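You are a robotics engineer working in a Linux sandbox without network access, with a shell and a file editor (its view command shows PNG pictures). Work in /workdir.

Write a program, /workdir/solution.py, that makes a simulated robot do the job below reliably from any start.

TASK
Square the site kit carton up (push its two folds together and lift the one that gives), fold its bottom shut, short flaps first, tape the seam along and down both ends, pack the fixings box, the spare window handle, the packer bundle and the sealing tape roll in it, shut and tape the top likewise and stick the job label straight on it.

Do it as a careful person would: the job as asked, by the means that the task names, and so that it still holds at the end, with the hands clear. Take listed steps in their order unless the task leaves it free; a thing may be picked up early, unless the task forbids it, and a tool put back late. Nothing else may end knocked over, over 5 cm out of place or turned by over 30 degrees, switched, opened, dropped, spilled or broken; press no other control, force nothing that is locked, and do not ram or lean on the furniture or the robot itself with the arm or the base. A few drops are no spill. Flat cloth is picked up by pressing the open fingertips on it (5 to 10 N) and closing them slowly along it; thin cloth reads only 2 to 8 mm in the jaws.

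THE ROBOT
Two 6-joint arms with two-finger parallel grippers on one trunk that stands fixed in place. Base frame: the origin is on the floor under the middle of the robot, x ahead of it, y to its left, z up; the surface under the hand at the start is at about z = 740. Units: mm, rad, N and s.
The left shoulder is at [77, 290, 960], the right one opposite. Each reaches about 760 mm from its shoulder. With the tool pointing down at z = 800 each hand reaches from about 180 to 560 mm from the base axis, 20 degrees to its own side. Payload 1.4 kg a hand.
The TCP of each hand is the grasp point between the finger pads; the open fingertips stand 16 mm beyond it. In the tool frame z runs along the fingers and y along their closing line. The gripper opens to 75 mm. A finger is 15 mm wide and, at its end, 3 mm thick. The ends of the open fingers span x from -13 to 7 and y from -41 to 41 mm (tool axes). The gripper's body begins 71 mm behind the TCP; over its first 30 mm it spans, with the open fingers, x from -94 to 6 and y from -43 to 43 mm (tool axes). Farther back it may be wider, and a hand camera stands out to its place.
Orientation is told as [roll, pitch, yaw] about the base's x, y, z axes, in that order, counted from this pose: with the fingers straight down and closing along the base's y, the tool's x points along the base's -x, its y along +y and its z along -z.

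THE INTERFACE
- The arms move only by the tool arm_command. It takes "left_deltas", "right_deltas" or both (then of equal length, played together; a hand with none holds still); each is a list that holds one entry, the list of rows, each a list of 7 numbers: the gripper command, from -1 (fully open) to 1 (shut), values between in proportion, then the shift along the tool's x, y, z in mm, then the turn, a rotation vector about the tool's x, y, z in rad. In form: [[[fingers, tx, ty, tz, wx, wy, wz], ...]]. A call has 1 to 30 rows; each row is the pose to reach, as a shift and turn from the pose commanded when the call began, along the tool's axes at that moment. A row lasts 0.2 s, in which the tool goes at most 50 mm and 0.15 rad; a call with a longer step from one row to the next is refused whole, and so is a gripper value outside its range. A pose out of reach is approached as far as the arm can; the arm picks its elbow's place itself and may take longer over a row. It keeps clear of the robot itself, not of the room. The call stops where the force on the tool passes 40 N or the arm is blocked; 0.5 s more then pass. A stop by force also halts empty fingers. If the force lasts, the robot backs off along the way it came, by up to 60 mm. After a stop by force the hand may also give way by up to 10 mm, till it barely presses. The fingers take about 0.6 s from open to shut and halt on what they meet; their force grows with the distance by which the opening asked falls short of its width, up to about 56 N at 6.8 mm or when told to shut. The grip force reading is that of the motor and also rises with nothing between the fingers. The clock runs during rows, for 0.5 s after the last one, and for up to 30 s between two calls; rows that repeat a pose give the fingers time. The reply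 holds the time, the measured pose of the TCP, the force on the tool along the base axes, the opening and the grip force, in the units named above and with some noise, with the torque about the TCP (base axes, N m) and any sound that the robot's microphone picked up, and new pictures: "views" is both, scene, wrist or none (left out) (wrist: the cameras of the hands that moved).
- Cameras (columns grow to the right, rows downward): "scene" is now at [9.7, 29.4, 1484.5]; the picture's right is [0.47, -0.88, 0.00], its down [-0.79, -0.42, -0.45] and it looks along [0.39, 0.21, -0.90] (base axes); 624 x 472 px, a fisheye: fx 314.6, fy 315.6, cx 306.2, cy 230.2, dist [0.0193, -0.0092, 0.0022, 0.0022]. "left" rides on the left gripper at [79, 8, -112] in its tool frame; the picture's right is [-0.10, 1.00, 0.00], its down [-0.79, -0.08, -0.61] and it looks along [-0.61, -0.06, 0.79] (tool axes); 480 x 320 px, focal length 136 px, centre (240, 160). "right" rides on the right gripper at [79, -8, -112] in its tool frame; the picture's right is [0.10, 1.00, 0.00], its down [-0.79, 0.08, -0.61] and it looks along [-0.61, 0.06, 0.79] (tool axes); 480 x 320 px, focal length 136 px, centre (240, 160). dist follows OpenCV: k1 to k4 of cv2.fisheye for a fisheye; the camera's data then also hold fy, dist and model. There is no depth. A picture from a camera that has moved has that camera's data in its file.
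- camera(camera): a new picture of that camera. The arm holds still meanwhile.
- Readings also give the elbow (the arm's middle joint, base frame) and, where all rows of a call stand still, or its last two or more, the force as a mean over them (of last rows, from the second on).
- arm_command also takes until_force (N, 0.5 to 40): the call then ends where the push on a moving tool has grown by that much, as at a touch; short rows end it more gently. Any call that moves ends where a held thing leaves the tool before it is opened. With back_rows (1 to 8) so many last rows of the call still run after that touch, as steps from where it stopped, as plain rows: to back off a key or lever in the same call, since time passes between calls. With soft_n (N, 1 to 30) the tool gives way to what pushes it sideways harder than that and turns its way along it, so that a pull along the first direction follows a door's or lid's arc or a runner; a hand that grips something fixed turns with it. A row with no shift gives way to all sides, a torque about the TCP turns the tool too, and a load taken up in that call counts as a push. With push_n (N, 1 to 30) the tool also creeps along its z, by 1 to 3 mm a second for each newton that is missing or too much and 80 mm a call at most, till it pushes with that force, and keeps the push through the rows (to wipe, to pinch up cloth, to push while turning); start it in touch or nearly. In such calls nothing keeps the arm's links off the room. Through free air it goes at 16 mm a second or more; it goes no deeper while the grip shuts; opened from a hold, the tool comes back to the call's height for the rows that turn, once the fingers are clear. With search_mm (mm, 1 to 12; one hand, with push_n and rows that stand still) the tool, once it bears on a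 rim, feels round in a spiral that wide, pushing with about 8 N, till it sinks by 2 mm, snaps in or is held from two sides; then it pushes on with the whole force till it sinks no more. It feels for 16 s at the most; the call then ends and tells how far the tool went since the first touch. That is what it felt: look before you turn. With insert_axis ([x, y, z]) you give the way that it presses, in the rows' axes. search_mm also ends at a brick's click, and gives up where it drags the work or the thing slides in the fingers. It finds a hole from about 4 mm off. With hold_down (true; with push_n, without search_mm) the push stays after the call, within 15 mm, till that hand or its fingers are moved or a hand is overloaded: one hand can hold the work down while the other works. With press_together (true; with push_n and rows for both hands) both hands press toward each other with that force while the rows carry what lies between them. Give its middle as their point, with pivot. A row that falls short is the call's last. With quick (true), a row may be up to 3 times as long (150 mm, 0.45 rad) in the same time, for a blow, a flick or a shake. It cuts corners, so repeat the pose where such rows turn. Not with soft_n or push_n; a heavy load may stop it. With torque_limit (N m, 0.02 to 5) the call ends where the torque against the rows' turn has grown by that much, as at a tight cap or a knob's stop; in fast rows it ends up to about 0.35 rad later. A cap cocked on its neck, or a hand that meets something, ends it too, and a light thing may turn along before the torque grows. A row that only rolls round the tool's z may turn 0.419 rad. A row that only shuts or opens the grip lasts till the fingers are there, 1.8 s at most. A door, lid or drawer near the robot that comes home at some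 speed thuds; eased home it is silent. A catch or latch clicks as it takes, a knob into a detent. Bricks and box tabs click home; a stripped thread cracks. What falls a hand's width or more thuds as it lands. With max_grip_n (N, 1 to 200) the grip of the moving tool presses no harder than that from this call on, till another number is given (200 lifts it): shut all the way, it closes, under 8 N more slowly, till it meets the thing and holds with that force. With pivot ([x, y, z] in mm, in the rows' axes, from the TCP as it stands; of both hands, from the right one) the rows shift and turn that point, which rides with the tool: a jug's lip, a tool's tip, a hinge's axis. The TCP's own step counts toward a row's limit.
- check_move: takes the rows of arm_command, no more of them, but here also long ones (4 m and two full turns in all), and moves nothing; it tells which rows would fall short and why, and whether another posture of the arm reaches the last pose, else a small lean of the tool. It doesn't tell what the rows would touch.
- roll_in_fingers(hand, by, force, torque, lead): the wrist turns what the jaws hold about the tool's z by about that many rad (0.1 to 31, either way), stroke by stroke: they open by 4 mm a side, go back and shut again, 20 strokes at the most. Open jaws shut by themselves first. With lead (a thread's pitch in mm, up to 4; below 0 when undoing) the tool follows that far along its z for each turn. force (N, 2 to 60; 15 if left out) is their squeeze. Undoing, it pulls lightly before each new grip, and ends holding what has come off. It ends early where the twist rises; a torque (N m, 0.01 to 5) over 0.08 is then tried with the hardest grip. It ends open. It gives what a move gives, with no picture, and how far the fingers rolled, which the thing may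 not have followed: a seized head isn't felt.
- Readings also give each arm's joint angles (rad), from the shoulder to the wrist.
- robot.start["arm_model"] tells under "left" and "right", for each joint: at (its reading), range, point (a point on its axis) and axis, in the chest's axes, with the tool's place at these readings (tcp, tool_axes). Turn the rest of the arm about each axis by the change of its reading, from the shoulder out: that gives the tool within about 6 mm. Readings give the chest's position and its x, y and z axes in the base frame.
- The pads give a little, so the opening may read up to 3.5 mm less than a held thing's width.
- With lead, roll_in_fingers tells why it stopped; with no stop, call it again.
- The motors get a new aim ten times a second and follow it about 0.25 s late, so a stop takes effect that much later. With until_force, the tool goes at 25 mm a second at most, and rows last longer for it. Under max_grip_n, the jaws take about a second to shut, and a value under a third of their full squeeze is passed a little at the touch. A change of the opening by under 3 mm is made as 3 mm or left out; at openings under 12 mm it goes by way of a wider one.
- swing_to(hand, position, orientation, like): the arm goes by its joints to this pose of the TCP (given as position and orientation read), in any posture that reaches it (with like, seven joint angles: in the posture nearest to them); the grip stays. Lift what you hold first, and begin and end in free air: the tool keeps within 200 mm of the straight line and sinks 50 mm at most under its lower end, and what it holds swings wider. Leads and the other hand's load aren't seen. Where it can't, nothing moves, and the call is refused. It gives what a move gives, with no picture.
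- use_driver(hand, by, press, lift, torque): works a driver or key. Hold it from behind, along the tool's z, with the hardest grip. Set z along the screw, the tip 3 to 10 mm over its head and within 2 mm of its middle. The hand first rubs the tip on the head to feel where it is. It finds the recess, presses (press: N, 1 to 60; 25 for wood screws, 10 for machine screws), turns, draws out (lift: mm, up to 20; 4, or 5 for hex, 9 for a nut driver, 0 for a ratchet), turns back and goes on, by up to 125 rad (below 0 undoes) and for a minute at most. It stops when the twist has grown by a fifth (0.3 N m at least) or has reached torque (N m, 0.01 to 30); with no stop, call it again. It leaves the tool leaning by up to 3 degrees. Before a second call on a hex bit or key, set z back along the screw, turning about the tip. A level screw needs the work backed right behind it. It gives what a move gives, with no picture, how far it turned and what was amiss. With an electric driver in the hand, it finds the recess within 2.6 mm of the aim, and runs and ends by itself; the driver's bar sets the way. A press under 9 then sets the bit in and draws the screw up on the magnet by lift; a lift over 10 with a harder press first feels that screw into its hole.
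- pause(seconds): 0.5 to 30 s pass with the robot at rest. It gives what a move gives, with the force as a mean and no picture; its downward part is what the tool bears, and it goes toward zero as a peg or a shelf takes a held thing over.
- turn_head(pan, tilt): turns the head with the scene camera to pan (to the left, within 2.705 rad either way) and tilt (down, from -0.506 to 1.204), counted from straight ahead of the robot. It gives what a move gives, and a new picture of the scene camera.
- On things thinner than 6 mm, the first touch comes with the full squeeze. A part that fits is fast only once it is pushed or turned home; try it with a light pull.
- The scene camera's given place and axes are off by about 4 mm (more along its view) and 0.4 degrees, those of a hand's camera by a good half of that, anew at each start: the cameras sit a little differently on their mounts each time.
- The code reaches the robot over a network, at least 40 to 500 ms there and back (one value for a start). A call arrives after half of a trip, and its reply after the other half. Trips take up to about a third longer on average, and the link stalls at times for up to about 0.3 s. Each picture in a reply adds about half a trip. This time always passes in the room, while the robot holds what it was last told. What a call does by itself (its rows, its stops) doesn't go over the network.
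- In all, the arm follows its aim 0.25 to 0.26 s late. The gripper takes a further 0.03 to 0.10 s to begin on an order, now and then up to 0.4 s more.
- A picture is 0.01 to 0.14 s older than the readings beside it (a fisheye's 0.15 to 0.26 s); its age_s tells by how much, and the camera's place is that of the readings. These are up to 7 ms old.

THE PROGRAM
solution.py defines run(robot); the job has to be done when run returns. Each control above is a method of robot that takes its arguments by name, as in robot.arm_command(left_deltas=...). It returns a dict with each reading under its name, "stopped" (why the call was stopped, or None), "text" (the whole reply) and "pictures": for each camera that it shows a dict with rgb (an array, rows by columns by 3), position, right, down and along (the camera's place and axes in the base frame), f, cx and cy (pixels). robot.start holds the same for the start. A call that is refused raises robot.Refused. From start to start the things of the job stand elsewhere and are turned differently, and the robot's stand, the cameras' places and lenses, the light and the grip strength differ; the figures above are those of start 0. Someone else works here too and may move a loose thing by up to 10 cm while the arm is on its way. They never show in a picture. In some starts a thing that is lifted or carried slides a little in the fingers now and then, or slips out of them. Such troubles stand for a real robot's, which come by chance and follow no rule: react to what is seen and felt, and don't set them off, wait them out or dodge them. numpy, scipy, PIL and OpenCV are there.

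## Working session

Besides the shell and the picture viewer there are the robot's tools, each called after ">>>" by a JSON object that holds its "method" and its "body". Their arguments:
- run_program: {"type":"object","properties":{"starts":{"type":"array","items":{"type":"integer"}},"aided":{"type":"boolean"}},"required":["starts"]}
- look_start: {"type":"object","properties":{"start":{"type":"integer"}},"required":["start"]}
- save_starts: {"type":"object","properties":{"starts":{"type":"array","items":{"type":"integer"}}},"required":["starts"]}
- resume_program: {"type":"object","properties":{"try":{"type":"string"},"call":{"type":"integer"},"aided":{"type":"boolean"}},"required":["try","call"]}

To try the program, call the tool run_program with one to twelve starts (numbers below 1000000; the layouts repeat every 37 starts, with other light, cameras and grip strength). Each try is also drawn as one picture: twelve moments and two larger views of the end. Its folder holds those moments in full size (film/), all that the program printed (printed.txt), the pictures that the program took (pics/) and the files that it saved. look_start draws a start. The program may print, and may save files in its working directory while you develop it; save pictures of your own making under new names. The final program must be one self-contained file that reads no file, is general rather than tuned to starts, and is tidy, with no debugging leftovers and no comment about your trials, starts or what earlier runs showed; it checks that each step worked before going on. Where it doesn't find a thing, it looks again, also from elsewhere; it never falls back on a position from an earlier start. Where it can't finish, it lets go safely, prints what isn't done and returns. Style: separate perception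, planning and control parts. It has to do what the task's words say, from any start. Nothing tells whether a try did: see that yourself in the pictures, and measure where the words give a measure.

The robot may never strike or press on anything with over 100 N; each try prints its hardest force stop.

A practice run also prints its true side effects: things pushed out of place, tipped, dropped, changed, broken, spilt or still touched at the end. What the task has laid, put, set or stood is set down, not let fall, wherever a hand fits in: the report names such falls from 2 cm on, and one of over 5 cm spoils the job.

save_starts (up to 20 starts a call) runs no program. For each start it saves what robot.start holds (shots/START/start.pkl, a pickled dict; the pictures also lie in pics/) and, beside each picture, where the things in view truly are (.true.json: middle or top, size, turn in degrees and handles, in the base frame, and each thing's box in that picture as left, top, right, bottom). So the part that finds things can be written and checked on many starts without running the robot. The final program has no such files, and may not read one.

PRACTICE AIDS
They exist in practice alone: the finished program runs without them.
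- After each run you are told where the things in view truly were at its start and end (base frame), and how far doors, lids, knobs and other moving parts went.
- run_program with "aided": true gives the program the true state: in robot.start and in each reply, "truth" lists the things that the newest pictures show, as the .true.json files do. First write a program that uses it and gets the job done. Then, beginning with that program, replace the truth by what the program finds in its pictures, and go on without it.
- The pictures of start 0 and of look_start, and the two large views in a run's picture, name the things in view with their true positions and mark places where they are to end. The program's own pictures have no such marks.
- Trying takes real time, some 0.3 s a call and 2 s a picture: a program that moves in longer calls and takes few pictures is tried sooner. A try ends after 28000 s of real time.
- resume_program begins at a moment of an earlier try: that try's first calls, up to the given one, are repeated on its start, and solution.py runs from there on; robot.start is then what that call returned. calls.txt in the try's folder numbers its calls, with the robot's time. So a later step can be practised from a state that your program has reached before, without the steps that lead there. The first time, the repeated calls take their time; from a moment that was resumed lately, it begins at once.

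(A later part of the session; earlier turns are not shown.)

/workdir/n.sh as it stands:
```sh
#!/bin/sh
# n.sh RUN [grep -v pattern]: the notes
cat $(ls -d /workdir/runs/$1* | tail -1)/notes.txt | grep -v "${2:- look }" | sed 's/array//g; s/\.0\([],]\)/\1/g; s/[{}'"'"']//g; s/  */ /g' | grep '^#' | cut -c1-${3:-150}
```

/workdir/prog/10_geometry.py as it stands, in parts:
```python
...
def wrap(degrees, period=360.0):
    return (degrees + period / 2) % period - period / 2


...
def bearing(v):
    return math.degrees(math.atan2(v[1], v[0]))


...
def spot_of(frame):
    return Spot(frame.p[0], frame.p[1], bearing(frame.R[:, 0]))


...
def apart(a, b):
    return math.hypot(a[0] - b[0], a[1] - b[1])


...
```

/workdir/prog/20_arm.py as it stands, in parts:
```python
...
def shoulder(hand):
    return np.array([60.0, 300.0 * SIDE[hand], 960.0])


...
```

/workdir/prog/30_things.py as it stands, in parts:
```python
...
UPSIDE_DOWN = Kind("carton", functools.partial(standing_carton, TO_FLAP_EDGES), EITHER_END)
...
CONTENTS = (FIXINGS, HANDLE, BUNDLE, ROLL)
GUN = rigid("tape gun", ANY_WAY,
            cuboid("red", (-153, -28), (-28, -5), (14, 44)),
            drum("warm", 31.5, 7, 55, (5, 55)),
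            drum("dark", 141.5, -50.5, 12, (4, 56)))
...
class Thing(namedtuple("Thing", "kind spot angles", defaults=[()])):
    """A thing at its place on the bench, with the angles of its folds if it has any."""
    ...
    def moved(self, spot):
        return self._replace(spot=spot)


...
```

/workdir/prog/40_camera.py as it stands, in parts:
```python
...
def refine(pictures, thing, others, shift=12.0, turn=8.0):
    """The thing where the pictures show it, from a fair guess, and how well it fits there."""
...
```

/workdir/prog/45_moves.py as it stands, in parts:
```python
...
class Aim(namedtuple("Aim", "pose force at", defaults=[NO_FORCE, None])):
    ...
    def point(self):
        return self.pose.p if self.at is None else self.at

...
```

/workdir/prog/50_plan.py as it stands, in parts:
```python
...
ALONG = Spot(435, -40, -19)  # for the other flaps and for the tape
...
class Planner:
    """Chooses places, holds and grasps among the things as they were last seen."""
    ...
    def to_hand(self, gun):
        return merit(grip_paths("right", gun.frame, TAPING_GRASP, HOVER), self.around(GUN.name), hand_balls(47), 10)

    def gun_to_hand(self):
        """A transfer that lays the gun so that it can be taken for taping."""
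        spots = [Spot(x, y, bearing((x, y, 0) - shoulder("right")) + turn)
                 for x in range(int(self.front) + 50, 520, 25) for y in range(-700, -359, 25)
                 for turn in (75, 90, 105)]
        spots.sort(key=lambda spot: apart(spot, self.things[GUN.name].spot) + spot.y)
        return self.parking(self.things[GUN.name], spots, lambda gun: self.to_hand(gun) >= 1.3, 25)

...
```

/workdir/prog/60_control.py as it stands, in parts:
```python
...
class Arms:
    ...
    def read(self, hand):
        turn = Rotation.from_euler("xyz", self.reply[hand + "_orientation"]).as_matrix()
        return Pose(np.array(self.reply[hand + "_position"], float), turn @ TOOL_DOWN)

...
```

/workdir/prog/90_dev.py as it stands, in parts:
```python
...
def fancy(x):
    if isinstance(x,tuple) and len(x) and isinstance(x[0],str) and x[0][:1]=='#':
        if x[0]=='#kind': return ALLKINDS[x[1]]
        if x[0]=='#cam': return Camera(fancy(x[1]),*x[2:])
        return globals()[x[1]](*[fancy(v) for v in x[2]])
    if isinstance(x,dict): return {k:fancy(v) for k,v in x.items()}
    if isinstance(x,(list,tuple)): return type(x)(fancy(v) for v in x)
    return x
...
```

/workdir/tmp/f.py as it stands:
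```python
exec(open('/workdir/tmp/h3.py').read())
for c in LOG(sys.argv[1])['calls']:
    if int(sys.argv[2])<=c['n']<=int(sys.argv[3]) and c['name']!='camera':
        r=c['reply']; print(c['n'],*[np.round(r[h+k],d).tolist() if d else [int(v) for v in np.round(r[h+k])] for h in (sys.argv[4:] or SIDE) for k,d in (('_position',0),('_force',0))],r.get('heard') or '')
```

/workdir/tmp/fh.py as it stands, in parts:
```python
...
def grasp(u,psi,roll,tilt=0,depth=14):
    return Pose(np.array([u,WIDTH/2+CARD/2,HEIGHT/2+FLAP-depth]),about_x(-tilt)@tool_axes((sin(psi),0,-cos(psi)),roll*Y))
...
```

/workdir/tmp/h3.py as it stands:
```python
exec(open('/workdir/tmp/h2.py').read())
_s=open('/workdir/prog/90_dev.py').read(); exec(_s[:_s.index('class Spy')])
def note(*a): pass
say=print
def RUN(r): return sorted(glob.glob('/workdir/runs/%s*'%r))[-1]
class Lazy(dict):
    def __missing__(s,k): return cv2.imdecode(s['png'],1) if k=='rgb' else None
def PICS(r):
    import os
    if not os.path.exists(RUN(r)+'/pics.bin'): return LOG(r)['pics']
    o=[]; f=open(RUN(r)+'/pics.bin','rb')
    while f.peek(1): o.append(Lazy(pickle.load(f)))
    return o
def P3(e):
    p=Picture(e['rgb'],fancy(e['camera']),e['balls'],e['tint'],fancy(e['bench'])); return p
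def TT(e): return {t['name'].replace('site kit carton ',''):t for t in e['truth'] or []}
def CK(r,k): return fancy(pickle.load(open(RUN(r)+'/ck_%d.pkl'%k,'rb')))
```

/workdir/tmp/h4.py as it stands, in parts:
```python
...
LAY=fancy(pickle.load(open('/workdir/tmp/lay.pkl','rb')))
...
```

```bash
cd /workdir && cat > tmp/g1.py <<'E'
exec(open('/workdir/tmp/h4.py').read())
for n in range(37):
    L=LAY[n]; T=dict(L['things']); P=Planner(L['bench'],T); g=T[GUN.name]
    h=point(g.frame,-62,-16.5,0); d=apart(h,shoulder('right'))
    rel=wrap(g.spot.yaw-bearing(h-shoulder('right')))
    for k in CONTENTS: T.pop(k.name)
    T['carton']=Thing(UPSIDE_DOWN,ALONG,(88,88,53,53))
    th=P.to_hand(g)
    if th>0.5: print(n,np.round(g.spot),'d %.0f rel %.0f'%(d,rel),'to hand %.1f'%th); continue
    m,tr=P.gun_to_hand()
    R=tr.grasp.R
    print(n,np.round(g.spot),'d %.0f rel %.0f'%(d,rel),'merit %.2f tilt %.0f lean %.0f'%(m,math.degrees(math.acos(-R[2,2])),math.degrees(math.asin(R[2,1]))),'->',np.round(spot_of(tr.target)))
E
OMP_NUM_THREADS=1 python3 tmp/g1.py
```

```text
0 [ 501. -572.  -13.] d 466 rel 23 merit 1.34 tilt 0 lean 0 -> [ 484. -575.   42.]
1 [ 499. -453.    5.] d 417 rel 30 merit 1.83 tilt 0 lean 0 -> [ 507. -525.   48.]
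2 [ 433. -625.    9.] d 471 rel 57 merit 2.10 tilt 0 lean 0 -> [ 433. -625.   34.]
3 [ 478. -449.   -3.] d 390 rel 21 merit 2.06 tilt 0 lean 0 -> [ 488. -550.   45.]
4 [ 407. -551.   14.] d 405 rel 58 to hand 0.7
5 [ 492. -642.    1.] d 517 rel 46 merit 2.29 tilt 15 lean 0 -> [ 421. -650.   31.]
6 [ 555. -549.  -11.] d 500 rel 19 merit 1.53 tilt 15 lean 0 -> [ 508. -550.   46.]
7 [ 581. -628.   -9.] d 567 rel 27 merit 1.47 tilt 30 lean 0 -> [ 464. -625.   36.]
8 [ 505. -678.   33.] d 586 rel 80 merit 1.68 tilt 23 lean -22 -> [ 414. -675.   28.]
9 [ 523. -563.  -12.] d 480 rel 21 merit 1.04 tilt 15 lean 0 -> [ 462. -625.   36.]
10 [ 502. -504.   -4.] d 436 rel 26 merit 1.00 tilt 0 lean 0 -> [ 487. -575.   42.]
11 [ 606. -593.   29.] d 604 rel 63 merit 1.20 tilt 32 lean 11 -> [ 462. -625.   36.]
12 [ 456. -639.   20.] d 509 rel 67 to hand 1.6
13 [ 601. -476.   36.] d 549 rel 60 to hand 0.6
14 [ 403. -625.    4.] d 446 rel 54 merit 2.15 tilt 0 lean 0 -> [ 408. -650.   30.]
15 [ 637. -615.   24.] d 636 rel 58 merit 1.54 tilt 37 lean -22 -> [ 441. -650.   32.]
16 [ 496. -622.   28.] d 534 rel 71 to hand 1.8
17 [ 582. -530.   11.] d 531 rel 40 merit 0.97 tilt 15 lean 0 -> [ 493. -575.   43.]
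18 [ 441. -634.  -12.] d 463 rel 35 merit 2.05 tilt 0 lean 0 -> [ 409. -650.   30.]
19 [ 415. -460.   -4.] d 339 rel 27 merit 2.03 tilt 0 lean 0 -> [ 412. -650.   30.]
20 [ 401. -521.    6.] d 372 rel 48 merit 1.78 tilt 0 lean 0 -> [ 393. -675.   27.]
21 [ 498. -475.  -10.] d 415 rel 15 merit 2.02 tilt 0 lean 0 -> [ 489. -550.   45.]
22 [ 571. -720.   35.] d 664 rel 80 merit 1.27 tilt 44 lean -34 -> [ 383. -700.   24.]
23 [ 560. -618.   -2.] d 549 rel 35 merit 1.89 tilt 30 lean 0 -> [ 459. -625.   36.]
24 [ 563. -560.  -15.] d 510 rel 16 merit 1.73 tilt 15 lean 0 -> [ 491. -575.   42.]
25 [ 431. -623.   10.] d 469 rel 58 merit 2.03 tilt 0 lean 0 -> [ 435. -625.   34.]
26 [ 509. -669.    1.] d 547 rel 46 merit 1.91 tilt 30 lean 0 -> [ 412. -675.   28.]
27 [ 469. -686.   10.] d 542 rel 60 to hand 0.5
28 [ 430. -606.   30.] d 478 rel 77 to hand 1.8
29 [ 450 -620   15] d 485 rel 61 to hand 0.9
30 [ 592. -559.   -3.] d 543 rel 27 merit 1.81 tilt 30 lean 0 -> [ 460. -625.   36.]
31 [ 487. -508.   22.] d 449 rel 55 merit 1.81 tilt 0 lean 0 -> [ 494. -550.   45.]
32 [ 525. -681.   11.] d 577 rel 56 merit 1.69 tilt 45 lean 0 -> [ 414. -675.   28.]
33 [ 592. -678.   12.] d 626 rel 53 merit 2.42 tilt 46 lean -11 -> [ 439. -650.   32.]
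34 [ 633. -589.   16.] d 610 rel 48 merit 1.30 tilt 45 lean 0 -> [ 442. -650.   33.]
35 [ 391. -570.    5.] d 398 rel 52 merit 2.06 tilt 0 lean 0 -> [ 384. -675.   26.]
36 [ 511. -530.   -3.] d 458 rel 29 merit 2.02 tilt 0 lean 0 -> [ 489. -550.   45.]
```

```bash
cd /workdir && for r in 185 211; do ./n.sh 077_start$r 'look\|follow\| tape \|bend\|spread' | tail -52 | cut -c1-130; done | head -120
```

```text
#877 find carton 0 [436. -39.5 -18.9] [88. 88. 52.9 52.2] 1.00 0.81 170 0
#877 find carton 0 [340.8 -5.5 -20.2] [88. 88. 52.9 52.2] 1.00 0.36 180 0
#894 confirm carton None [-0.1 0.2 0.1] [88. 88. 52.8 52.2] 0.96 107
#916 TROUBLE the right hand feels nothing where it should
#924 set 21.70 [-10. -3.1 -3.2]
#930 find carton 0 [450.3 -7.8 -15.5] [88. 88. 52.8 52.2] 1.00 0.80 171 0
#931 taped 0.14 0.00 [88. 88. 52.8 52.2]
#932 find carton 0 [450.5 -7.7 -15.5] [88. 88. 52.7 52.2] 1.00 0.80 171 0
#933 find carton 0 [450.5 -7.7 -15.5] [88. 88. 52.7 52.2] 1.00 0.80 171 0
#948 confirm carton None [-0.1 -0.1 -0.1] [88. 88. 52.7 52.2] 0.94 112
#963 felt [0. 1. 0.] -2.83
#978 felt [-0. -0. -1.] 10.14
#990 felt [-1. -0. -0.] 0.47
#1047 TROUBLE the right hand feels nothing where it should
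#1057 set 21.70 [-6.9 -0.5 -1.5]
#1062 find carton 0 [447.4 -11.5 -22.5] [88. 88. 52.7 52.2] 1.00 0.43 171 0
#1062 find carton 130 [396.3 9.9 -22.8] [88. 88. 52.7 52.1] 0.8879862 0.81 172 0
#1063 taped 0.95 0.00 [88. 88. 52.7 52.1]
#1064 find carton 0 [396.1 9.9 -22.8] [88. 88. 52.7 52.1] 1.00 0.81 172 0
#1065 find carton 0 [396.1 9.9 -22.8] [88. 88. 52.7 52. ] 1.00 0.81 172 0
#1065 shift 1.77 [435 -40 -19] (0, left: 65, right: 65)
#1069 confirm carton None [ 0. 0.1 -0.1] [88. 88. 52.7 51.9] 0.81 172
#1077 find carton 0 [431.3 -36.4 -18. ] [88. 88. 52.7 52. ] 1.00 0.81 172 0
#1077 find carton 0 [398.3 -25.5 -18.3] [88. 88. 52.6 51.6] 1.00 0.59 176 0
#1093 confirm carton None [0.1 0.2 0. ] [88. 88. 52.7 52. ] 0.96 107
#1105 felt [0. 1. 0.] -6.10
#1120 felt [-0. -0. -1.] 13.47
#1133 felt [-1. -0. -0.] 0.01
#1183 felt [1. 0. 0.] 3.20
#1209 set 21.70 [-2.9 -2. 1. ]
#1213 find carton 0 [430.6 -36.6 -17.9] [90. 90. 90. 90.] 1.00 1.00 148 1
#1213 find carton 0 [431.6 -36.8 -18. ] [88. 88. 52.6 52. ] 1.00 0.81 172 0
#1214 taped 1.00 1.00 [90. 90. 90. 90.]
#1215 find carton 0 [430.5 -36.6 -17.9] [90. 90. 90. 89.9] 1.00 1.00 148 1
#1234 set 21.70 [-3. 2.2 2.1]
#1238 find carton 0 [430.5 -36.6 -17.9] [90. 90. 90. 89.9] 1.00 1.00 148 1
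#1239 find carton 0 [430.5 -36.6 -18. ] [90. 90. 90. 89.8] 1.00 1.00 148 1
#1240 find carton 0 [430.6 -36.6 -17.9] [90. 90. 90. 89.8] 1.00 1.00 148 1
#1240 find label feeder 0 [604.5 113.7 -27.5] [] 1.00 0.94 114 0
#1243 confirm label feeder left [-6.3 1.1 0.6] [] 0.64 75
#1252 feeder 0.03 38
#1252 == 16 take the label cpu 0.55 clock 2760.50
#1253 confirm carton None [0.2 0.3 0.1] [90. 90. 90. 89.7] 0.91 140
#1269 == 17 lay it on the carton cpu 0.15 clock 2798.00
#1272 find carton 0 [430.6 -36.4 -18. ] [90. 90. 90. 89.7] 1.00 1.00 148 1
#1272 find label feeder 130 [ 639.8 124.1 -118.2] [] 0.7369197 0.37 104 0
#1273 label [ 7.2 -4.5 -2.4] 0.91 57
#1297 find carton 0 [430.6 -36.4 -18. ] [90. 90. 90. 89.7] 1.00 1.00 148 1
#1297 find label feeder 130 [ 639.9 124.1 -118.1] [] 0.7349345 0.37 104 0
#1298 label [ 7.2 -4.5 -2.2] 0.89 57
#1298 == 18 press it on cpu 0.82 clock 2872.80
#1298 ended after 18 press it on
#667 == 12 fold the top short flaps cpu 1.72 clock 1578.70
#672 find carton 0 [447.5 -76. -22.9] [85. 85. 2.5 0.8] 1.00 0.87 161 0
#672 find carton 0 [448.2 -76.2 -23.1] [ 3.7 -3. 2.6 0.4] 1.00 0.79 154 0
#673 find carton 0 [447.3 -76.1 -22.9] [85. 85. 2.1 0.7] 1.00 0.90 162 0
#673 shift 1.34 [405 -80 -19] (0, left: 65, right: 65)
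#677 confirm carton None [0.3 0.2 0. ] [85. 85. 1.6 0.9] 0.90 162
#686 find carton 0 [414.6 -77.4 -19.4] [85. 85. 2. 1.] 1.00 0.93 188 0
#686 find carton 0 [415.9 -77.7 -19.4] [85. 85. 2. 1.6] 1.00 0.90 188 0
#690 confirm carton None [ 0.8 -0.5 -0.2] [85. 85. 2.1 1. ] 0.95 132
#697 pinch 2.90
#706 find carton 0 [414.5 -78.4 -20. ] [85. 85. 22.3 1.9] 1.00 0.88 216 0
#710 confirm carton None [ 0.3 -1.3 -0.3] [85. 85. 22.3 1.9] 1.00 58
#715 pinch 2.90
#724 find carton 0 [416.5 -79.6 -19.8] [85. 85. 21.9 22.1] 1.00 0.88 211 0
#728 confirm carton None [ 0.1 0.1 -0.1] [85. 85. 21. 22.1] 0.87 205
#743 == 13 fold the top long flaps cpu 7.90 clock 1792.80
#746 find carton 0 [416. -79.6 -19.9] [88. 88. 53. 53.] 1.00 0.98 201 0
#747 taped 0.19 0.00 [88. 88. 53. 53.]
#748 find carton 0 [416. -79.6 -20. ] [88. 88. 52.8 53.1] 1.00 0.98 201 0
#749 find carton 0 [416. -79.7 -20. ] [88. 88. 52.7 53.2] 1.00 0.98 201 0
#764 confirm carton None [ 1.3 -0.4 -0. ] [88. 88. 52.7 53. ] 0.96 132
#777 felt [0. 1. 0.] -4.83
#794 felt [-0. -0. -1.] 11.20
#807 felt [-1. -0. -0.] 1.47
#853 felt [1. 0. 0.] -8.11
#883 set 21.80 [-5.2 -1.8 0.9]
#887 find carton 0 [407.2 -75.5 -20.7] [90. 90. 90.1 90. ] 1.00 0.94 149 1
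#887 find carton 0 [408.2 -76. -20.6] [88. 88. 52.6 52.9] 1.00 0.84 202 0
#888 taped 1.00 1.00 [90. 90. 90.1 90. ]
#889 find carton 0 [407.1 -75.4 -20.6] [90. 90. 90.1 89.9] 1.00 0.94 149 1
#908 set 21.80 [-7. 4.5 2.3]
#912 find carton 0 [407. -75.4 -20.7] [90. 90. 90.1 89.9] 1.00 0.96 149 1
#913 find carton 0 [407.2 -75.4 -20.6] [90. 90. 90.1 89.8] 1.00 0.95 149 1
#913 shift 2.36 [ 390 -140 -25] (0, left: 65, right: 95)
#917 confirm carton None [-0.2 0.1 -0. ] [90. 90. 90.1 89.8] 0.95 149
#926 find carton 0 [ 394.6 -133.3 -23.9] [90. 90. 90.1 89.8] 1.00 0.97 150 1
#926 find carton 0 [413.8 -77.7 -19.2] [90. 90. 90. 89.9] 1.00 0.25 148 -1
#927 find carton 0 [ 394.8 -133.2 -23.8] [90. 90. 90.1 89.8] 1.00 0.96 150 1
#927 find label feeder 0 [587.7 51.5 18.7] [] 1.00 0.98 115 0
#931 confirm label feeder left [-2.4 0.2 0.3] [] 0.60 137
#940 feeder 0.27 45
#940 == 16 take the label cpu 2.12 clock 2183.30
#941 confirm carton None [-1.5 1.3 -0.2] [90. 90. 90. 89.7] 0.86 117
#955 == 17 lay it on the carton cpu 0.15 clock 2216.10
#959 find carton 0 [ 394.9 -133. -23.8] [90. 90. 90.1 89.8] 1.00 0.97 150 1
#959 find label feeder 130 [ 645.6 71.1 -161.1] [] 0.7045017 0.56 103 0
#960 label [-4.8 0.4 -1.5] 0.98 57
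#984 find carton 0 [ 394.9 -132.9 -23.8] [90. 90. 90.1 89.8] 1.00 0.97 150 1
#984 find label feeder 130 [ 645.8 71.2 -161. ] [] 0.70105356 0.56 103 0
#985 label [-4.9 0.4 -1.6] 0.98 57
#985 == 18 press it on cpu 0.94 clock 2291.70
#985 ended after 18 press it on
```

```bash
cd /workdir && ./n.sh 077_start185 'look\|find\|bend\|spread' | awk -F'[# ]' '($2>=795 && $2<=850) || ($2>=890 && $2<=920) || ($2>=1020 && $2<=1050)' | cut -c1-140; python3 tmp/f.py 077_start185 826 845 right
```

```text
#795 tape [125.5 0. -20. 88. ] [-7. -0. -0.] miss [-8.5 -0.6 -0.8] F [-7.1 -1.6 0.2] 
#797 tape [125.5 0. -20. 88. ] [-3. -0. -0.] miss [-6.2 -0.2 9.4] F [-2.9 -0.4 -0.8] 
#798 tape [125.5 0. -20. 88. ] [-0. -0. -0.] miss [-0.9 1. 9.6] F [-0. 0.3 -1.9] 
#799 tape [129.5 0. 4. 86. ] [0. 0. 0.] miss [-4.9 -1. -8.2] F [ 0.1 -0.7 -1.1] 
#803 tape [105.5 0. 4. 85. ] [0. 0. 0.] miss [0.8 0.8 1.9] F [ 0. -0.5 -0.4] 
#804 tape [105.5 0. 0. 85. ] [-0. -0. -2.] miss [4.2 1.2 1. ] F [-0. -0.2 -3.1] rip
#805 tape [105.5 0. 0. 85. ] [-0. -0. -4.5] miss [12.4 -5.1 -7.2] F [-1. -0.4 -3.2] 
#807 tape [105.5 0. 0. 85. ] [-0. -0. -7.] miss [ 18.3 -16.3 -23.5] F [-2.3 0.1 -3.4] 
#808 tape [93.5 0. 0. 84. ] [-0. -0. -7.] miss [ 29.8 -19.1 -28.4] F [-3.8 0.2 -2.2] 
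#809 tape [77.5 0. 0. 83.8] [-0. -0. -7.] miss [ 45.6 -16.2 -19.9] F [-5.1 0.5 -1.7] 
#810 follow left: [-1, 2, -11]
#812 follow left: [0, -1, 3]
#813 follow left: [-4, 9, -8]
#814 tape [55.5 0. 0. 77.1] [-0. -0. -7.] miss [ 6.2 -16.5 -30.3] F [-4.1 0.1 -0.5] rip
#815 tape [30.5 0. 0. 69.4] [-0. -0. -7.] miss [ 22.2 -19.8 -19.8] F [-6.7 0.1 -0.5] 
#816 tape [ 5.5 0. 0. 61.7] [-0. -0. -7.] miss [ 25.2 -37.5 -19.7] F [-5.2 3.2 -4.8] 
#818 tape [-19.5 0. 0. 53.9] [-0. -0. -7.] miss [ 29.1 -50.2 -14.7] F [-7. 2.9 -3.9] 
#819 tape [-44.5 0. 0. 46.2] [-0. -0. -7.] miss [ 30.6 -65.8 -10.4] F [-4. 5.3 -8. ] 
#820 tape [-69.5 0. 0. 43. ] [-0. -0. -7.] miss [-16.7 5.2 -0.3] F [-0.9 0.9 -7.4] 
#821 tape [-86.5 0. 0. 43. ] [-0. -0. -7.] miss [-14.3 10.5 -0.2] F [-3.4 -2.3 -4.7] snap
#822 tape [-97.5 0. 0. 43. ] [-0. -0. -7.] miss [-10.2 10.8 -0.2] F [-3.4 -3. -4.2] 
#823 tape [-103.5 0. 0. 43. ] [-0. -0. -7.] miss [-8.2 9.4 -0.1] F [-2.6 -2.7 -4.7] 
#825 tape [-103.5 0. 0. 43. ] [-0. -0. -3.] miss [-6.2 6.8 3.6] F [ 2.7 2.8 -6.6] 
#826 tape [-103.5 0. 0. 43. ] [-0. -0. -0.] miss [-1.7 5.5 8.2] F [ 2.2 2.2 -3.2] 
#827 tape [-136.5 0. 2. 43. ] [0. 0. 0.] miss [-1.3 2. 4.2] F [ 0.5 0.3 -1.6] 
#830 tape [-145.5 0. -20. 43. ] [0. 0. 0.] miss [-1.1 12.6 24.5] F [-1.2 -1.8 -4.5] 
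#844 TROUBLE the right hand feels nothing where it should
#894 confirm carton None [-0.1 0.2 0.1] [88. 88. 52.8 52.2] 0.96 107
#896 follow left: [-19, 16, -8]
#901 tape [ 80. -132.5 -40. 85. ] [0. 0. 0.] miss [2.8 0.8 2.5] F [ 0.1 0. -1.5] 
#916 TROUBLE the right hand feels nothing where it should
#1020 tape [-19.5 0. 0. 53.9] [-0. -0. -7.] miss [-20.7 13.4 -1.6] F [-0.3 -0.3 -6.5] rip, rip
#1021 tape [-44.5 0. 0. 46.2] [-0. -0. -7.] miss [-13.9 10.4 -1.4] F [-1.8 -2. -4.5] rip
#1022 tape [-69.5 0. 0. 43. ] [-0. -0. -7.] miss [-7.5 6.3 -1.3] F [-0.1 -0.2 -6.6] 
#1023 tape [-86.5 0. 0. 43. ] [-0. -0. -7.] miss [-2.6 3.8 -1. ] F [-1.5 -1.6 -5.3] rip
#1025 tape [-97.5 0. 0. 43. ] [-0. -0. -7.] miss [-1.7 1.8 -1. ] F [-1.1 -1.2 -5.8] rip
#1026 tape [-103.5 0. 0. 43. ] [-0. -0. -7.] miss [-1.6 0.2 -0.9] F [-0.5 -0.5 -6.3] 
#1027 tape [-103.5 0. 0. 43. ] [-0. -0. -3.] miss [1.2 0.3 2.9] F [ 0.6 0.8 -4. ] 
#1028 tape [-103.5 0. 0. 43. ] [-0. -0. -0.] miss [2.1 4.2 8.6] F [-0.1 -0.2 -0.7] 
#1029 tape [-136.5 0. 2. 43. ] [0. 0. 0.] miss [-1.5 5.7 7.8] F [-0.5 -0.8 -0.5] 
#1032 tape [-145.5 0. -20. 43. ] [0. 0. 0.] miss [-0.6 12.9 23.4] F [-0.6 -1.1 -3.5] 
#1047 TROUBLE the right hand feels nothing where it should
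826 [204, 23, 1019] [1, 2, -5] 
827 [171, 29, 1017] [1, -1, -2] 
828 [166, 35, 1014] [0, 0, 0] 
829 [162, 32, 1012] [1, 1, 2] 
830 [158, 28, 1011] [0, 1, 3] 
831 [164, 22, 1011] [-1, 3, -2] 
832 [166, 20, 1012] [0, 2, 0] 
833 [169, 19, 1012] [-1, 1, 2] 
834 [171, 17, 1012] [-1, 2, 0] 
835 [173, 16, 1012] [0, 2, 1] 
836 [176, 14, 1012] [-1, 1, 1] 
837 [179, 14, 1012] [0, 2, 0] 
838 [182, 12, 1012] [-1, 1, 0] 
839 [185, 11, 1012] [-1, 2, -1] 
840 [189, 9, 1012] [-1, 2, 1] 
841 [191, 8, 1012] [-1, 2, -1] 
842 [195, 7, 1012] [-1, 3, 0] 
843 [199, 5, 1012] [0, 2, 0] 
844 [203, 4, 1012] [-1, 2, -1] 
845 [204, 4, 1018] [0, -2, -3] 
```

```bash
cd /workdir && cat tmp/v.py tmp/z.py; cat > tmp/tr.py <<'E'
# tr.py RUN from to : track the carton in the head pictures
exec(open('/workdir/tmp/h3.py').read())
r=sys.argv[1]; a,b=int(sys.argv[2]),int(sys.argv[3]); last=None
for i,e in enumerate(PICS(r)):
    if a<=e['n']<=b and e['cam']=='scene':
        T=fancy(e['things']); c=T['carton']; p=P3(e); oth=[t for k,t in T.items() if k!='carton']
        best=None
        for cand in [c,c._replace(angles=(90.,)*4)] if len(c.angles)==4 else [c]:
            for s in [c.spot]+([last] if last else []):
                f,fit=refine([p],cand.moved(s),oth)
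                if best is None or fit.support>best[1].support: best=f,fit
        last=best[0].spot
        print(i,'#%d'%e['n'],np.round(best[0].spot),np.round(best[0].angles),'%.2f %d'%(best[1].support,best[1].points))
E
python3 tmp/tr.py 077_start185 760 1065; ./n.sh 077_start185 'look\|find\|bend\|spread' | awk -F'[# ]' '($2>=745 && $2<=796) || ($2>=945 && $2<=1020)' | cut -c1-120
```

```text
exec(open('/workdir/tmp/h3.py').read())
# v.py RUN sel [cols scale crop]
r=sys.argv[1]; P=PICS(r); sel=eval('P[%s]'%sys.argv[2]) if ':' in sys.argv[2] else [e for e in P if str(e['n']) in sys.argv[2].split(',')]
cols=int(sys.argv[3]) if len(sys.argv)>3 else 4; S=float(sys.argv[4]) if len(sys.argv)>4 else 1.2
x0,y0,x1,y1=map(int,(sys.argv[5] if len(sys.argv)>5 else '170,90,450,330').split(','))
ims=[]
for e in sel:
    T=TT(e); c=T.get('site kit carton')
    print(e['n'],e['cam'][0],c and (c['centre'],c['yaw'],c.get('tilt')),' '.join('%s=%s'%(''.join(w[0] for w in k.split()),t['now']) for k,t in T.items() if 'now' in t))
    im=e['rgb'][y0:y1,x0:x1] if e['cam']=='scene' else cv2.resize(e['rgb'],(x1-x0,(x1-x0)*2//3),interpolation=cv2.INTER_AREA)
    ims.append(text(cv2.resize(np.ascontiguousarray(im),None,fx=S,fy=S,interpolation=cv2.INTER_CUBIC),str(e['n'])))
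save(ims,cols)
exec(open('/workdir/tmp/h3.py').read())
def zoom(e,name,R=36,S=4,thing=None):
    T=fancy(e['things']); p=P3(e); t=thing or T[name]; c=p.camera.project(t.frame.p).astype(int); O=[o for k,o in T.items() if k!=name]
    f,fit=refine([p],t,O); print(e['n'],np.array(t.spot),np.array(f.spot),fit[1:]); x0,y0=np.maximum(c-R,0); ims=[]
    for k,im in enumerate((e['rgb'],np.dstack([np.clip(p.colours[t.solids()[0].colour],0,1)*255]*3).astype(np.uint8))):
        im=cv2.resize(np.ascontiguousarray(im[y0:y0+2*R,x0:x0+2*R]),None,fx=S,fy=S,interpolation=cv2.INTER_CUBIC)
        o=Outline(p,f.solids(),solids_of(O))
        for u in p.camera.project(o.places(f.solids())): cv2.circle(im,tuple(((u-(x0,y0)+.5)*S).astype(int)),1,(0,0,255),-1)
        ims.append(im)
    return ims
121 #789 [443. -42. -18.] [90. 90. 90. 90.] 0.99 74
122 #796 [443. -42. -18.] [90. 90. 90. 90.] 0.99 74
123 #806 [443. -42. -18.] [90. 90. 90. 90.] 1.00 73
124 #817 [437. -50. -32.] [88. 88. 53. 52.] 0.60 90
125 #824 [428. -59. -45.] [88. 88. 53. 52.] 0.24 131
126 #860 [423. -64. -46.] [88. 88. 53. 52.] 0.30 175
127 #861 [348.  14. -46.] [90. 90. 90. 90.] 1.00 165
128 #862 [348.  14. -46.] [90. 90. 90. 90.] 1.00 165
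129 #863 [348.  14. -46.] [90. 90. 90. 90.] 1.00 165
130 #869 [348.  14. -46.] [90. 90. 90. 90.] 1.00 163
131 #877 [435. -39. -19.] [90. 90. 90. 90.] 1.00 148
133 #894 [436. -39. -19.] [90. 90. 90. 90.] 0.99 92
134 #930 [449.  -8. -15.] [90. 90. 90. 90.] 1.00 146
135 #931 [449.  -8. -15.] [90. 90. 90. 90.] 1.00 146
136 #932 [449.  -8. -15.] [90. 90. 90. 90.] 1.00 146
137 #933 [449.  -8. -15.] [90. 90. 90. 90.] 1.00 146
139 #948 [450.  -8. -16.] [90. 90. 90. 90.] 0.98 95
140 #956 [455.  -6. -15.] [90. 90. 90. 90.] 1.00 81
141 #983 [456.  -6. -16.] [90. 90. 90. 90.] 0.98 81
142 #997 [456.  -6. -16.] [90. 90. 90. 90.] 0.98 81
143 #1006 [456.  -6. -16.] [90. 90. 90. 90.] 1.00 77
144 #1017 [450.  -6. -19.] [88. 88. 53. 52.] 0.52 130
145 #1024 [448.  -8. -21.] [88. 88. 53. 52.] 0.45 117
146 #1033 [447.  -7. -23.] [88. 88. 53. 52.] 0.44 140
147 #1062 [444. -10. -23.] [88. 88. 53. 52.] 0.44 170
148 #1063 [395.  10. -23.] [90. 90. 90. 90.] 1.00 145
149 #1064 [395.  10. -23.] [90. 90. 90. 90.] 1.00 145
150 #1065 [395.  10. -23.] [90. 90. 90. 90.] 1.00 145
#745 follow left: [-11, 8, -8]
#750 tape [ 80. -132.5 -40. 85. ] [0. 0. 0.] miss [0.5 1.1 2.2] F [ 0.1 0.3 -1.5] 
#756 felt [0. 1. 0.] -3.85
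#757 tape [ 80. -127.5 -40. 85. ] [0. 0. 0.] miss [-1.8 0.9 -7.8] F [-0. 0.6 -2.7] 
#758 tape [ 80. -127.5 30. 85. ] [0. 0. 0.] miss [ 1.3 0. -5.5] F [-0.3 -0.6 -0.6] 
#762 tape [85. 0. 20. 85.] [0. 0. 0.] miss [-1.5 -0.5 1.5] F [ 0.1 0.2 -1.1] 
#774 felt [-0. -0. -1.] 13.01
#775 tape [85. 0. 15. 85.] [0. 0. 0.] miss [-18.5 -10. -11.5] F [-0.1 -1.7 -0.1] 
#776 tape [150.5 0. 15. 85. ] [0. 0. 0.] miss [-10.7 -4.8 10.4] F [ 0.1 0.6 -3.2] 
#779 tape [150.5 0. -60. 88. ] [0. 0. 0.] miss [-0.4 -0.9 1.6] F [-0.1 0.5 -1.2] 
#786 felt [-1. -0. -0.] 0.41
#787 tape [125.5 0. -60. 88. ] [-2. -0. -0.] miss [-1.8 1.5 1.2] F [-2.4 -0.7 -1. ] 
#788 tape [125.5 0. -60. 88. ] [-4.5 -0. -0. ] miss [-4.6 1.4 2.6] F [-4.6 -0.6 -0.5] 
#790 tape [125.5 0. -60. 88. ] [-7. -0. -0.] miss [-8. 1.6 2.2] F [-6.8 -0.6 -0.6] 
#791 tape [125.5 0. -50. 88. ] [-7. -0. -0.] miss [-9.4 1.2 -6.7] F [-6.9 -1.4 -0.3] 
#792 tape [125.5 0. -40. 88. ] [-7. -0. -0.] miss [-9.2 -0.8 -9.7] F [-7.1 -2. 0.9] rip
#793 tape [125.5 0. -32. 88. ] [-7. -0. -0.] miss [-9.4 -0.9 -3.7] F [-7.1 -1.9 0.7] 
#794 tape [125.5 0. -25. 88. ] [-7. -0. -0.] miss [-9. -0.8 -1.5] F [-7. -1.5 0.1] rip
#795 tape [125.5 0. -20. 88. ] [-7. -0. -0.] miss [-8.5 -0.6 -0.8] F [-7.1 -1.6 0.2] 
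#948 confirm carton None [-0.1 -0.1 -0.1] [88. 88. 52.7 52.2] 0.94 112
#950 follow left: [-21, 16, -10]
#955 tape [ 80. -132.5 -40. 85. ] [0. 0. 0.] miss [0.3 1.6 3.9] F [ 0.3 0.4 -2.1] 
#963 felt [0. 1. 0.] -2.83
#964 tape [ 80. -127.5 -40. 85. ] [0. 0. 0.] miss [ -3.3 -2.1 -10.6] F [-0.1 0.1 -1.7] 
#965 tape [ 80. -127.5 30. 85. ] [0. 0. 0.] miss [-1.6 -1.5 -6.3] F [-0.1 0.1 -1.5] 
#968 tape [85. 0. 20. 85.] [0. 0. 0.] miss [ 0.2 -0.2 5. ] F [-0. 0.7 -1.8] 
#978 felt [-0. -0. -1.] 10.14
#979 tape [85. 0. 15. 85.] [0. 0. 0.] miss [ -7.7 -4.7 -13.9] F [-0.2 -1.3 -0.8] 
#980 tape [150.5 0. 15. 85. ] [0. 0. 0.] miss [-3.8 -1.5 7.6] F [-0.1 0.2 -2. ] 
#982 tape [150.5 0. -60. 88. ] [0. 0. 0.] miss [-0.2 0.5 1.1] F [-0.1 0.3 -1.8] 
#990 felt [-1. -0. -0.] 0.47
#991 tape [125.5 0. -60. 88. ] [-2. -0. -0.] miss [-1.9 0. 2.6] F [-2.4 -0.5 -0.5] 
#992 tape [125.5 0. -60. 88. ] [-4.5 -0. -0. ] miss [-5.3 0.4 3.3] F [-4.6 -0.3 -0.6] rip
#993 tape [125.5 0. -60. 88. ] [-7. -0. -0.] miss [-9.2 1.1 2.5] F [-6.8 -0.2 -0.9] 
#994 tape [125.5 0. -50. 88. ] [-7. -0. -0.] miss [-9. 1.2 -4.6] F [-6.9 -0.9 -0.7] rip
#995 tape [125.5 0. -40. 88. ] [-7. -0. -0.] miss [-9.9 0.6 -9.3] F [-7. -1.6 -0.1] 
#996 tape [125.5 0. -32. 88. ] [-7. -0. -0.] miss [-9.6 -0.3 -5.2] F [-7. -1.6 -0. ] 
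#998 tape [125.5 0. -25. 88. ] [-7. -0. -0.] miss [-9.4 -0.3 -2.5] F [-7. -1.6 0.3] rip
#999 tape [125.5 0. -20. 88. ] [-7. -0. -0.] miss [-9.3 -0.2 -2. ] F [-7. -1.6 0.4] 
#1000 tape [125.5 0. -20. 88. ] [-3. -0. -0.] miss [-6.4 -0.3 6.6] F [-3. -0.7 -0.3] rip
#1001 tape [125.5 0. -20. 88. ] [-0. -0. -0.] miss [-1.8 -0.3 7.4] F [-0.1 -0.1 -1.1] 
#1002 tape [129.5 0. 4. 86. ] [0. 0. 0.] miss [-4.4 -0.7 -5.1] F [ 0. -0.5 -1.5] 
#1005 tape [105.5 0. 4. 85. ] [0. 0. 0.] miss [ 0.5 -0.1 1.9] F [ 0. 0.1 -0.7] 
#1007 tape [105.5 0. 0. 85. ] [-0. -0. -2.] miss [0.7 0.9 0.3] F [ 0. -0.1 -3.1] 
#1008 tape [105.5 0. 0. 85. ] [-0. -0. -4.5] miss [ 1. 0.1 -0.8] F [ 0. -0. -5.6] 
#1009 tape [105.5 0. 0. 85. ] [-0. -0. -7.] miss [ 11.5 -8.2 -10. ] F [-1.2 -0.2 -4.9] 
#1010 tape [93.5 0. 0. 84. ] [-0. -0. -7.] miss [ 29.7 -20.2 -31.7] F [-3.3 0. -1.5] 
#1011 tape [77.5 0. 0. 83.8] [-0. -0. -7.] miss [ 45.3 -17.4 -25. ] F [-4.6 0.3 -1.6] 
#1012 follow left: [-3, 1, -11]
#1014 follow left: [-1, -0, 2]
#1015 follow left: [-5, 11, -8]
#1016 tape [55.5 0. 0. 77.1] [-0. -0. -7.] miss [ 15.9 -18.6 -27. ] F [-4.2 0.2 -1.4] 
#1018 tape [30.5 0. 0. 69.4] [-0. -0. -7.] miss [ 30. -22. -15.8] F [-7. -0.2 -0.3] rip
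#1019 tape [ 5.5 0. 0. 61.7] [-0. -0. -7.] miss [-23.9 15. -1.7] F [-0.4 0. -6.5] rip
#1020 tape [-19.5 0. 0. 53.9] [-0. -0. -7.] miss [-20.7 13.4 -1.6] F [-0.3 -0.3 -6.5] rip, rip
```

```bash
cd /workdir && ls runs/077_start211/film; for r in runs/07[457]_start*; do echo $r $(grep -h " felt " $r/notes.txt | awk '{printf "%s ", $NF}'); grep -h "tape \[105.5 .* -7\. *\]" $r/notes.txt | sed 's/.*miss//; s/  */ /g' | tr '\n' ';'; echo; done 2>/dev/null | grep -v '^$' | grep -v "start[0-9]*$"
```

```text
00_0s.png
01_810s.png
02_1334s.png
03_1524s.png
04_1644s.png
05_1776s.png
06_1928s.png
07_2002s.png
08_2071s.png
09_2126s.png
10_2235s.png
11_2293s.png
runs/074_start3 5.70 8.24 3.02 7.41
 [ 1. -0.6 -0.3] F [-0.1 -0.4 -7.5] ;
runs/075_start148 1.33 4.09 1.74 3.14
 [-1.5 -2.3 -3.1] F [-0.1 -0.4 -7.1] ;
runs/075_start157 5.52 10.84 0.81 8.24 1.25 10.49 0.65 9.65 -0.52 12.67 0.34 9.18
 [-1.6 -1.3 -2.2] F [-0.1 -0.3 -7.2] rip; [-0.8 -1.9 -0.9] F [-0.1 -0.2 -7. ] ; [ 0.1 -1.3 -0.5] F [ 0. -0.2 -7.7] ;
runs/075_start171 1.76 12.94 -0.41 4.58
 [ 3.2 -0.5 -1.7] F [-0.1 0. -8. ] ;
runs/077_start185 -5.18 8.64 -1.05 1.55 -3.85 13.01 0.41 -2.83 10.14 0.47 -6.10 13.47 0.01 3.20
 [-0.2 -0.7 -3.8] F [-0. -0.4 -7.4] ; [ 18.3 -16.3 -23.5] F [-2.3 0.1 -3.4] ; [ 11.5 -8.2 -10. ] F [-1.2 -0.2 -4.9] ; [-2. -2. -1.8] F [ 0.1 0.3 -8. ] ;
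runs/077_start186 4.62 2.62 -0.87 -1.95 10.86 9.51 -3.37 2.29
 [-1.2 -2.7 -1.1] F [ 0. -0.2 -7.3] ; [ 0.6 -0.6 -1.1] F [-0.1 -0.1 -7.7] ;
runs/077_start187 -2.66 6.64 3.53 3.57
 [-0.5 -0.8 -3.3] F [-0. -0.4 -7.5] ;
runs/077_start192 7.29 6.15 6.11 9.69
 [ 0.1 -1.3 -2.1] F [-0.2 -1. -7. ] ;
runs/077_start208 4.65 10.35 1.84 4.21
 [-1.6 -2.2 -3.1] F [ 0.1 0.9 -8.3] ;
runs/077_start211 -4.61 9.45 -0.01 1.47 -4.83 11.20 1.47 -8.11
 [-2.4 -3. -2.6] F [-0.1 0.1 -7.2] rip; [ 9.5 -5.6 -4.9] F [-0.8 0.1 -6.2] ;
```

View /workdir/runs/077_start211/film.png

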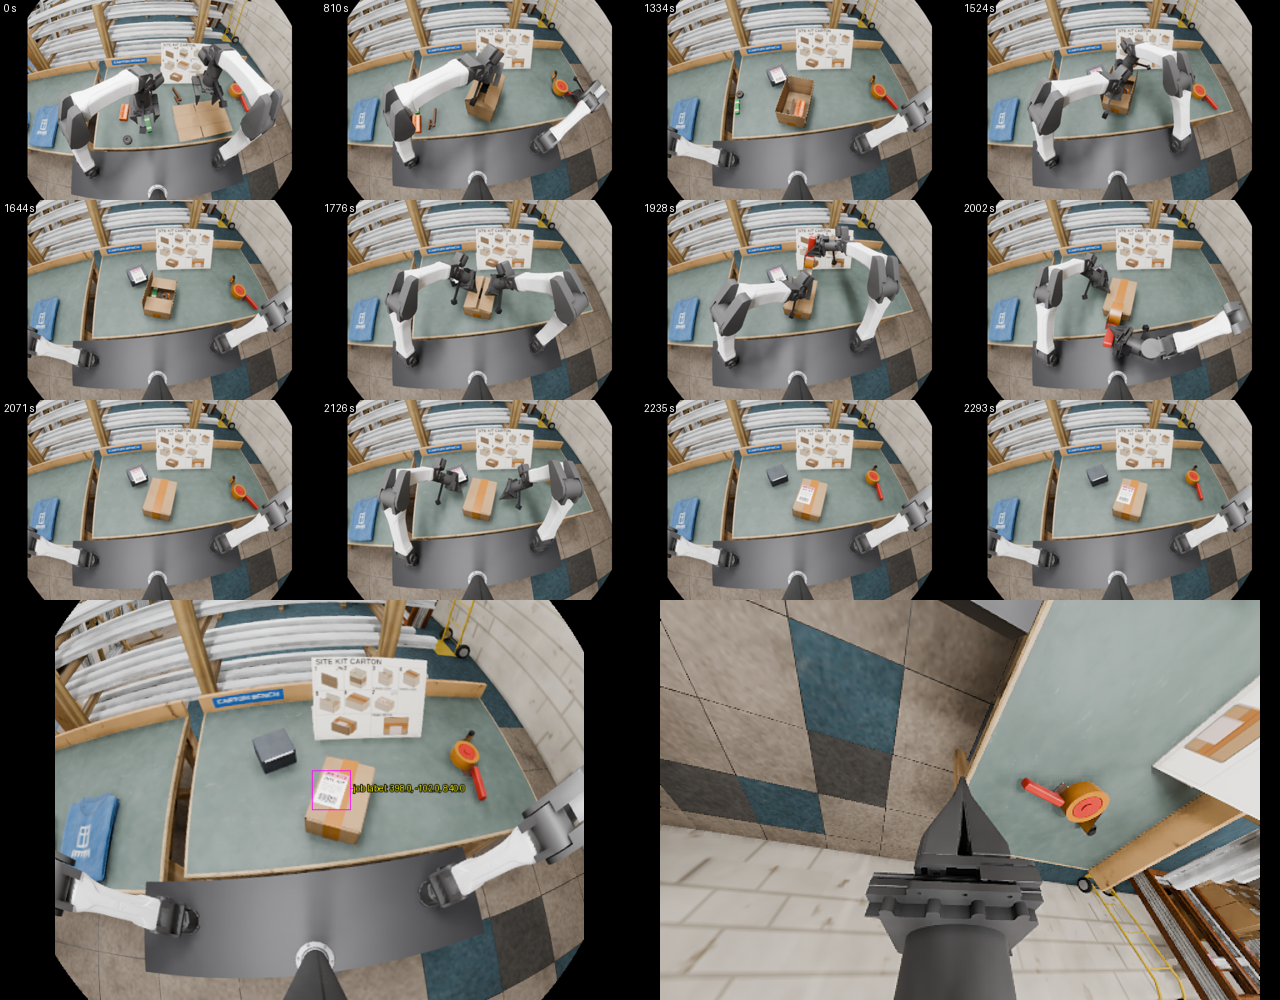

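```bash
cd /workdir && python3 - <<'E'
import cv2,numpy as np,glob
ims=[]
for f,box in (('runs/077_start211/film/08_2071s.png',(250,170,370,300)),('runs/077_start211/film/11_2293s.png',(280,170,400,300)),(sorted(glob.glob('runs/077_start185/film/*'))[-1],(240,150,360,280))):
    im=cv2.imread(f); print(im.shape); x0,y0,x1,y1=box
    ims.append(cv2.resize(im[y0:y1,x0:x1],None,fx=3.5,fy=3.5,interpolation=cv2.INTER_CUBIC))
cv2.imwrite('tmp/m.png',np.hstack(ims))
E
```

```text
(400, 640, 3)
(400, 640, 3)
(400, 640, 3)
```

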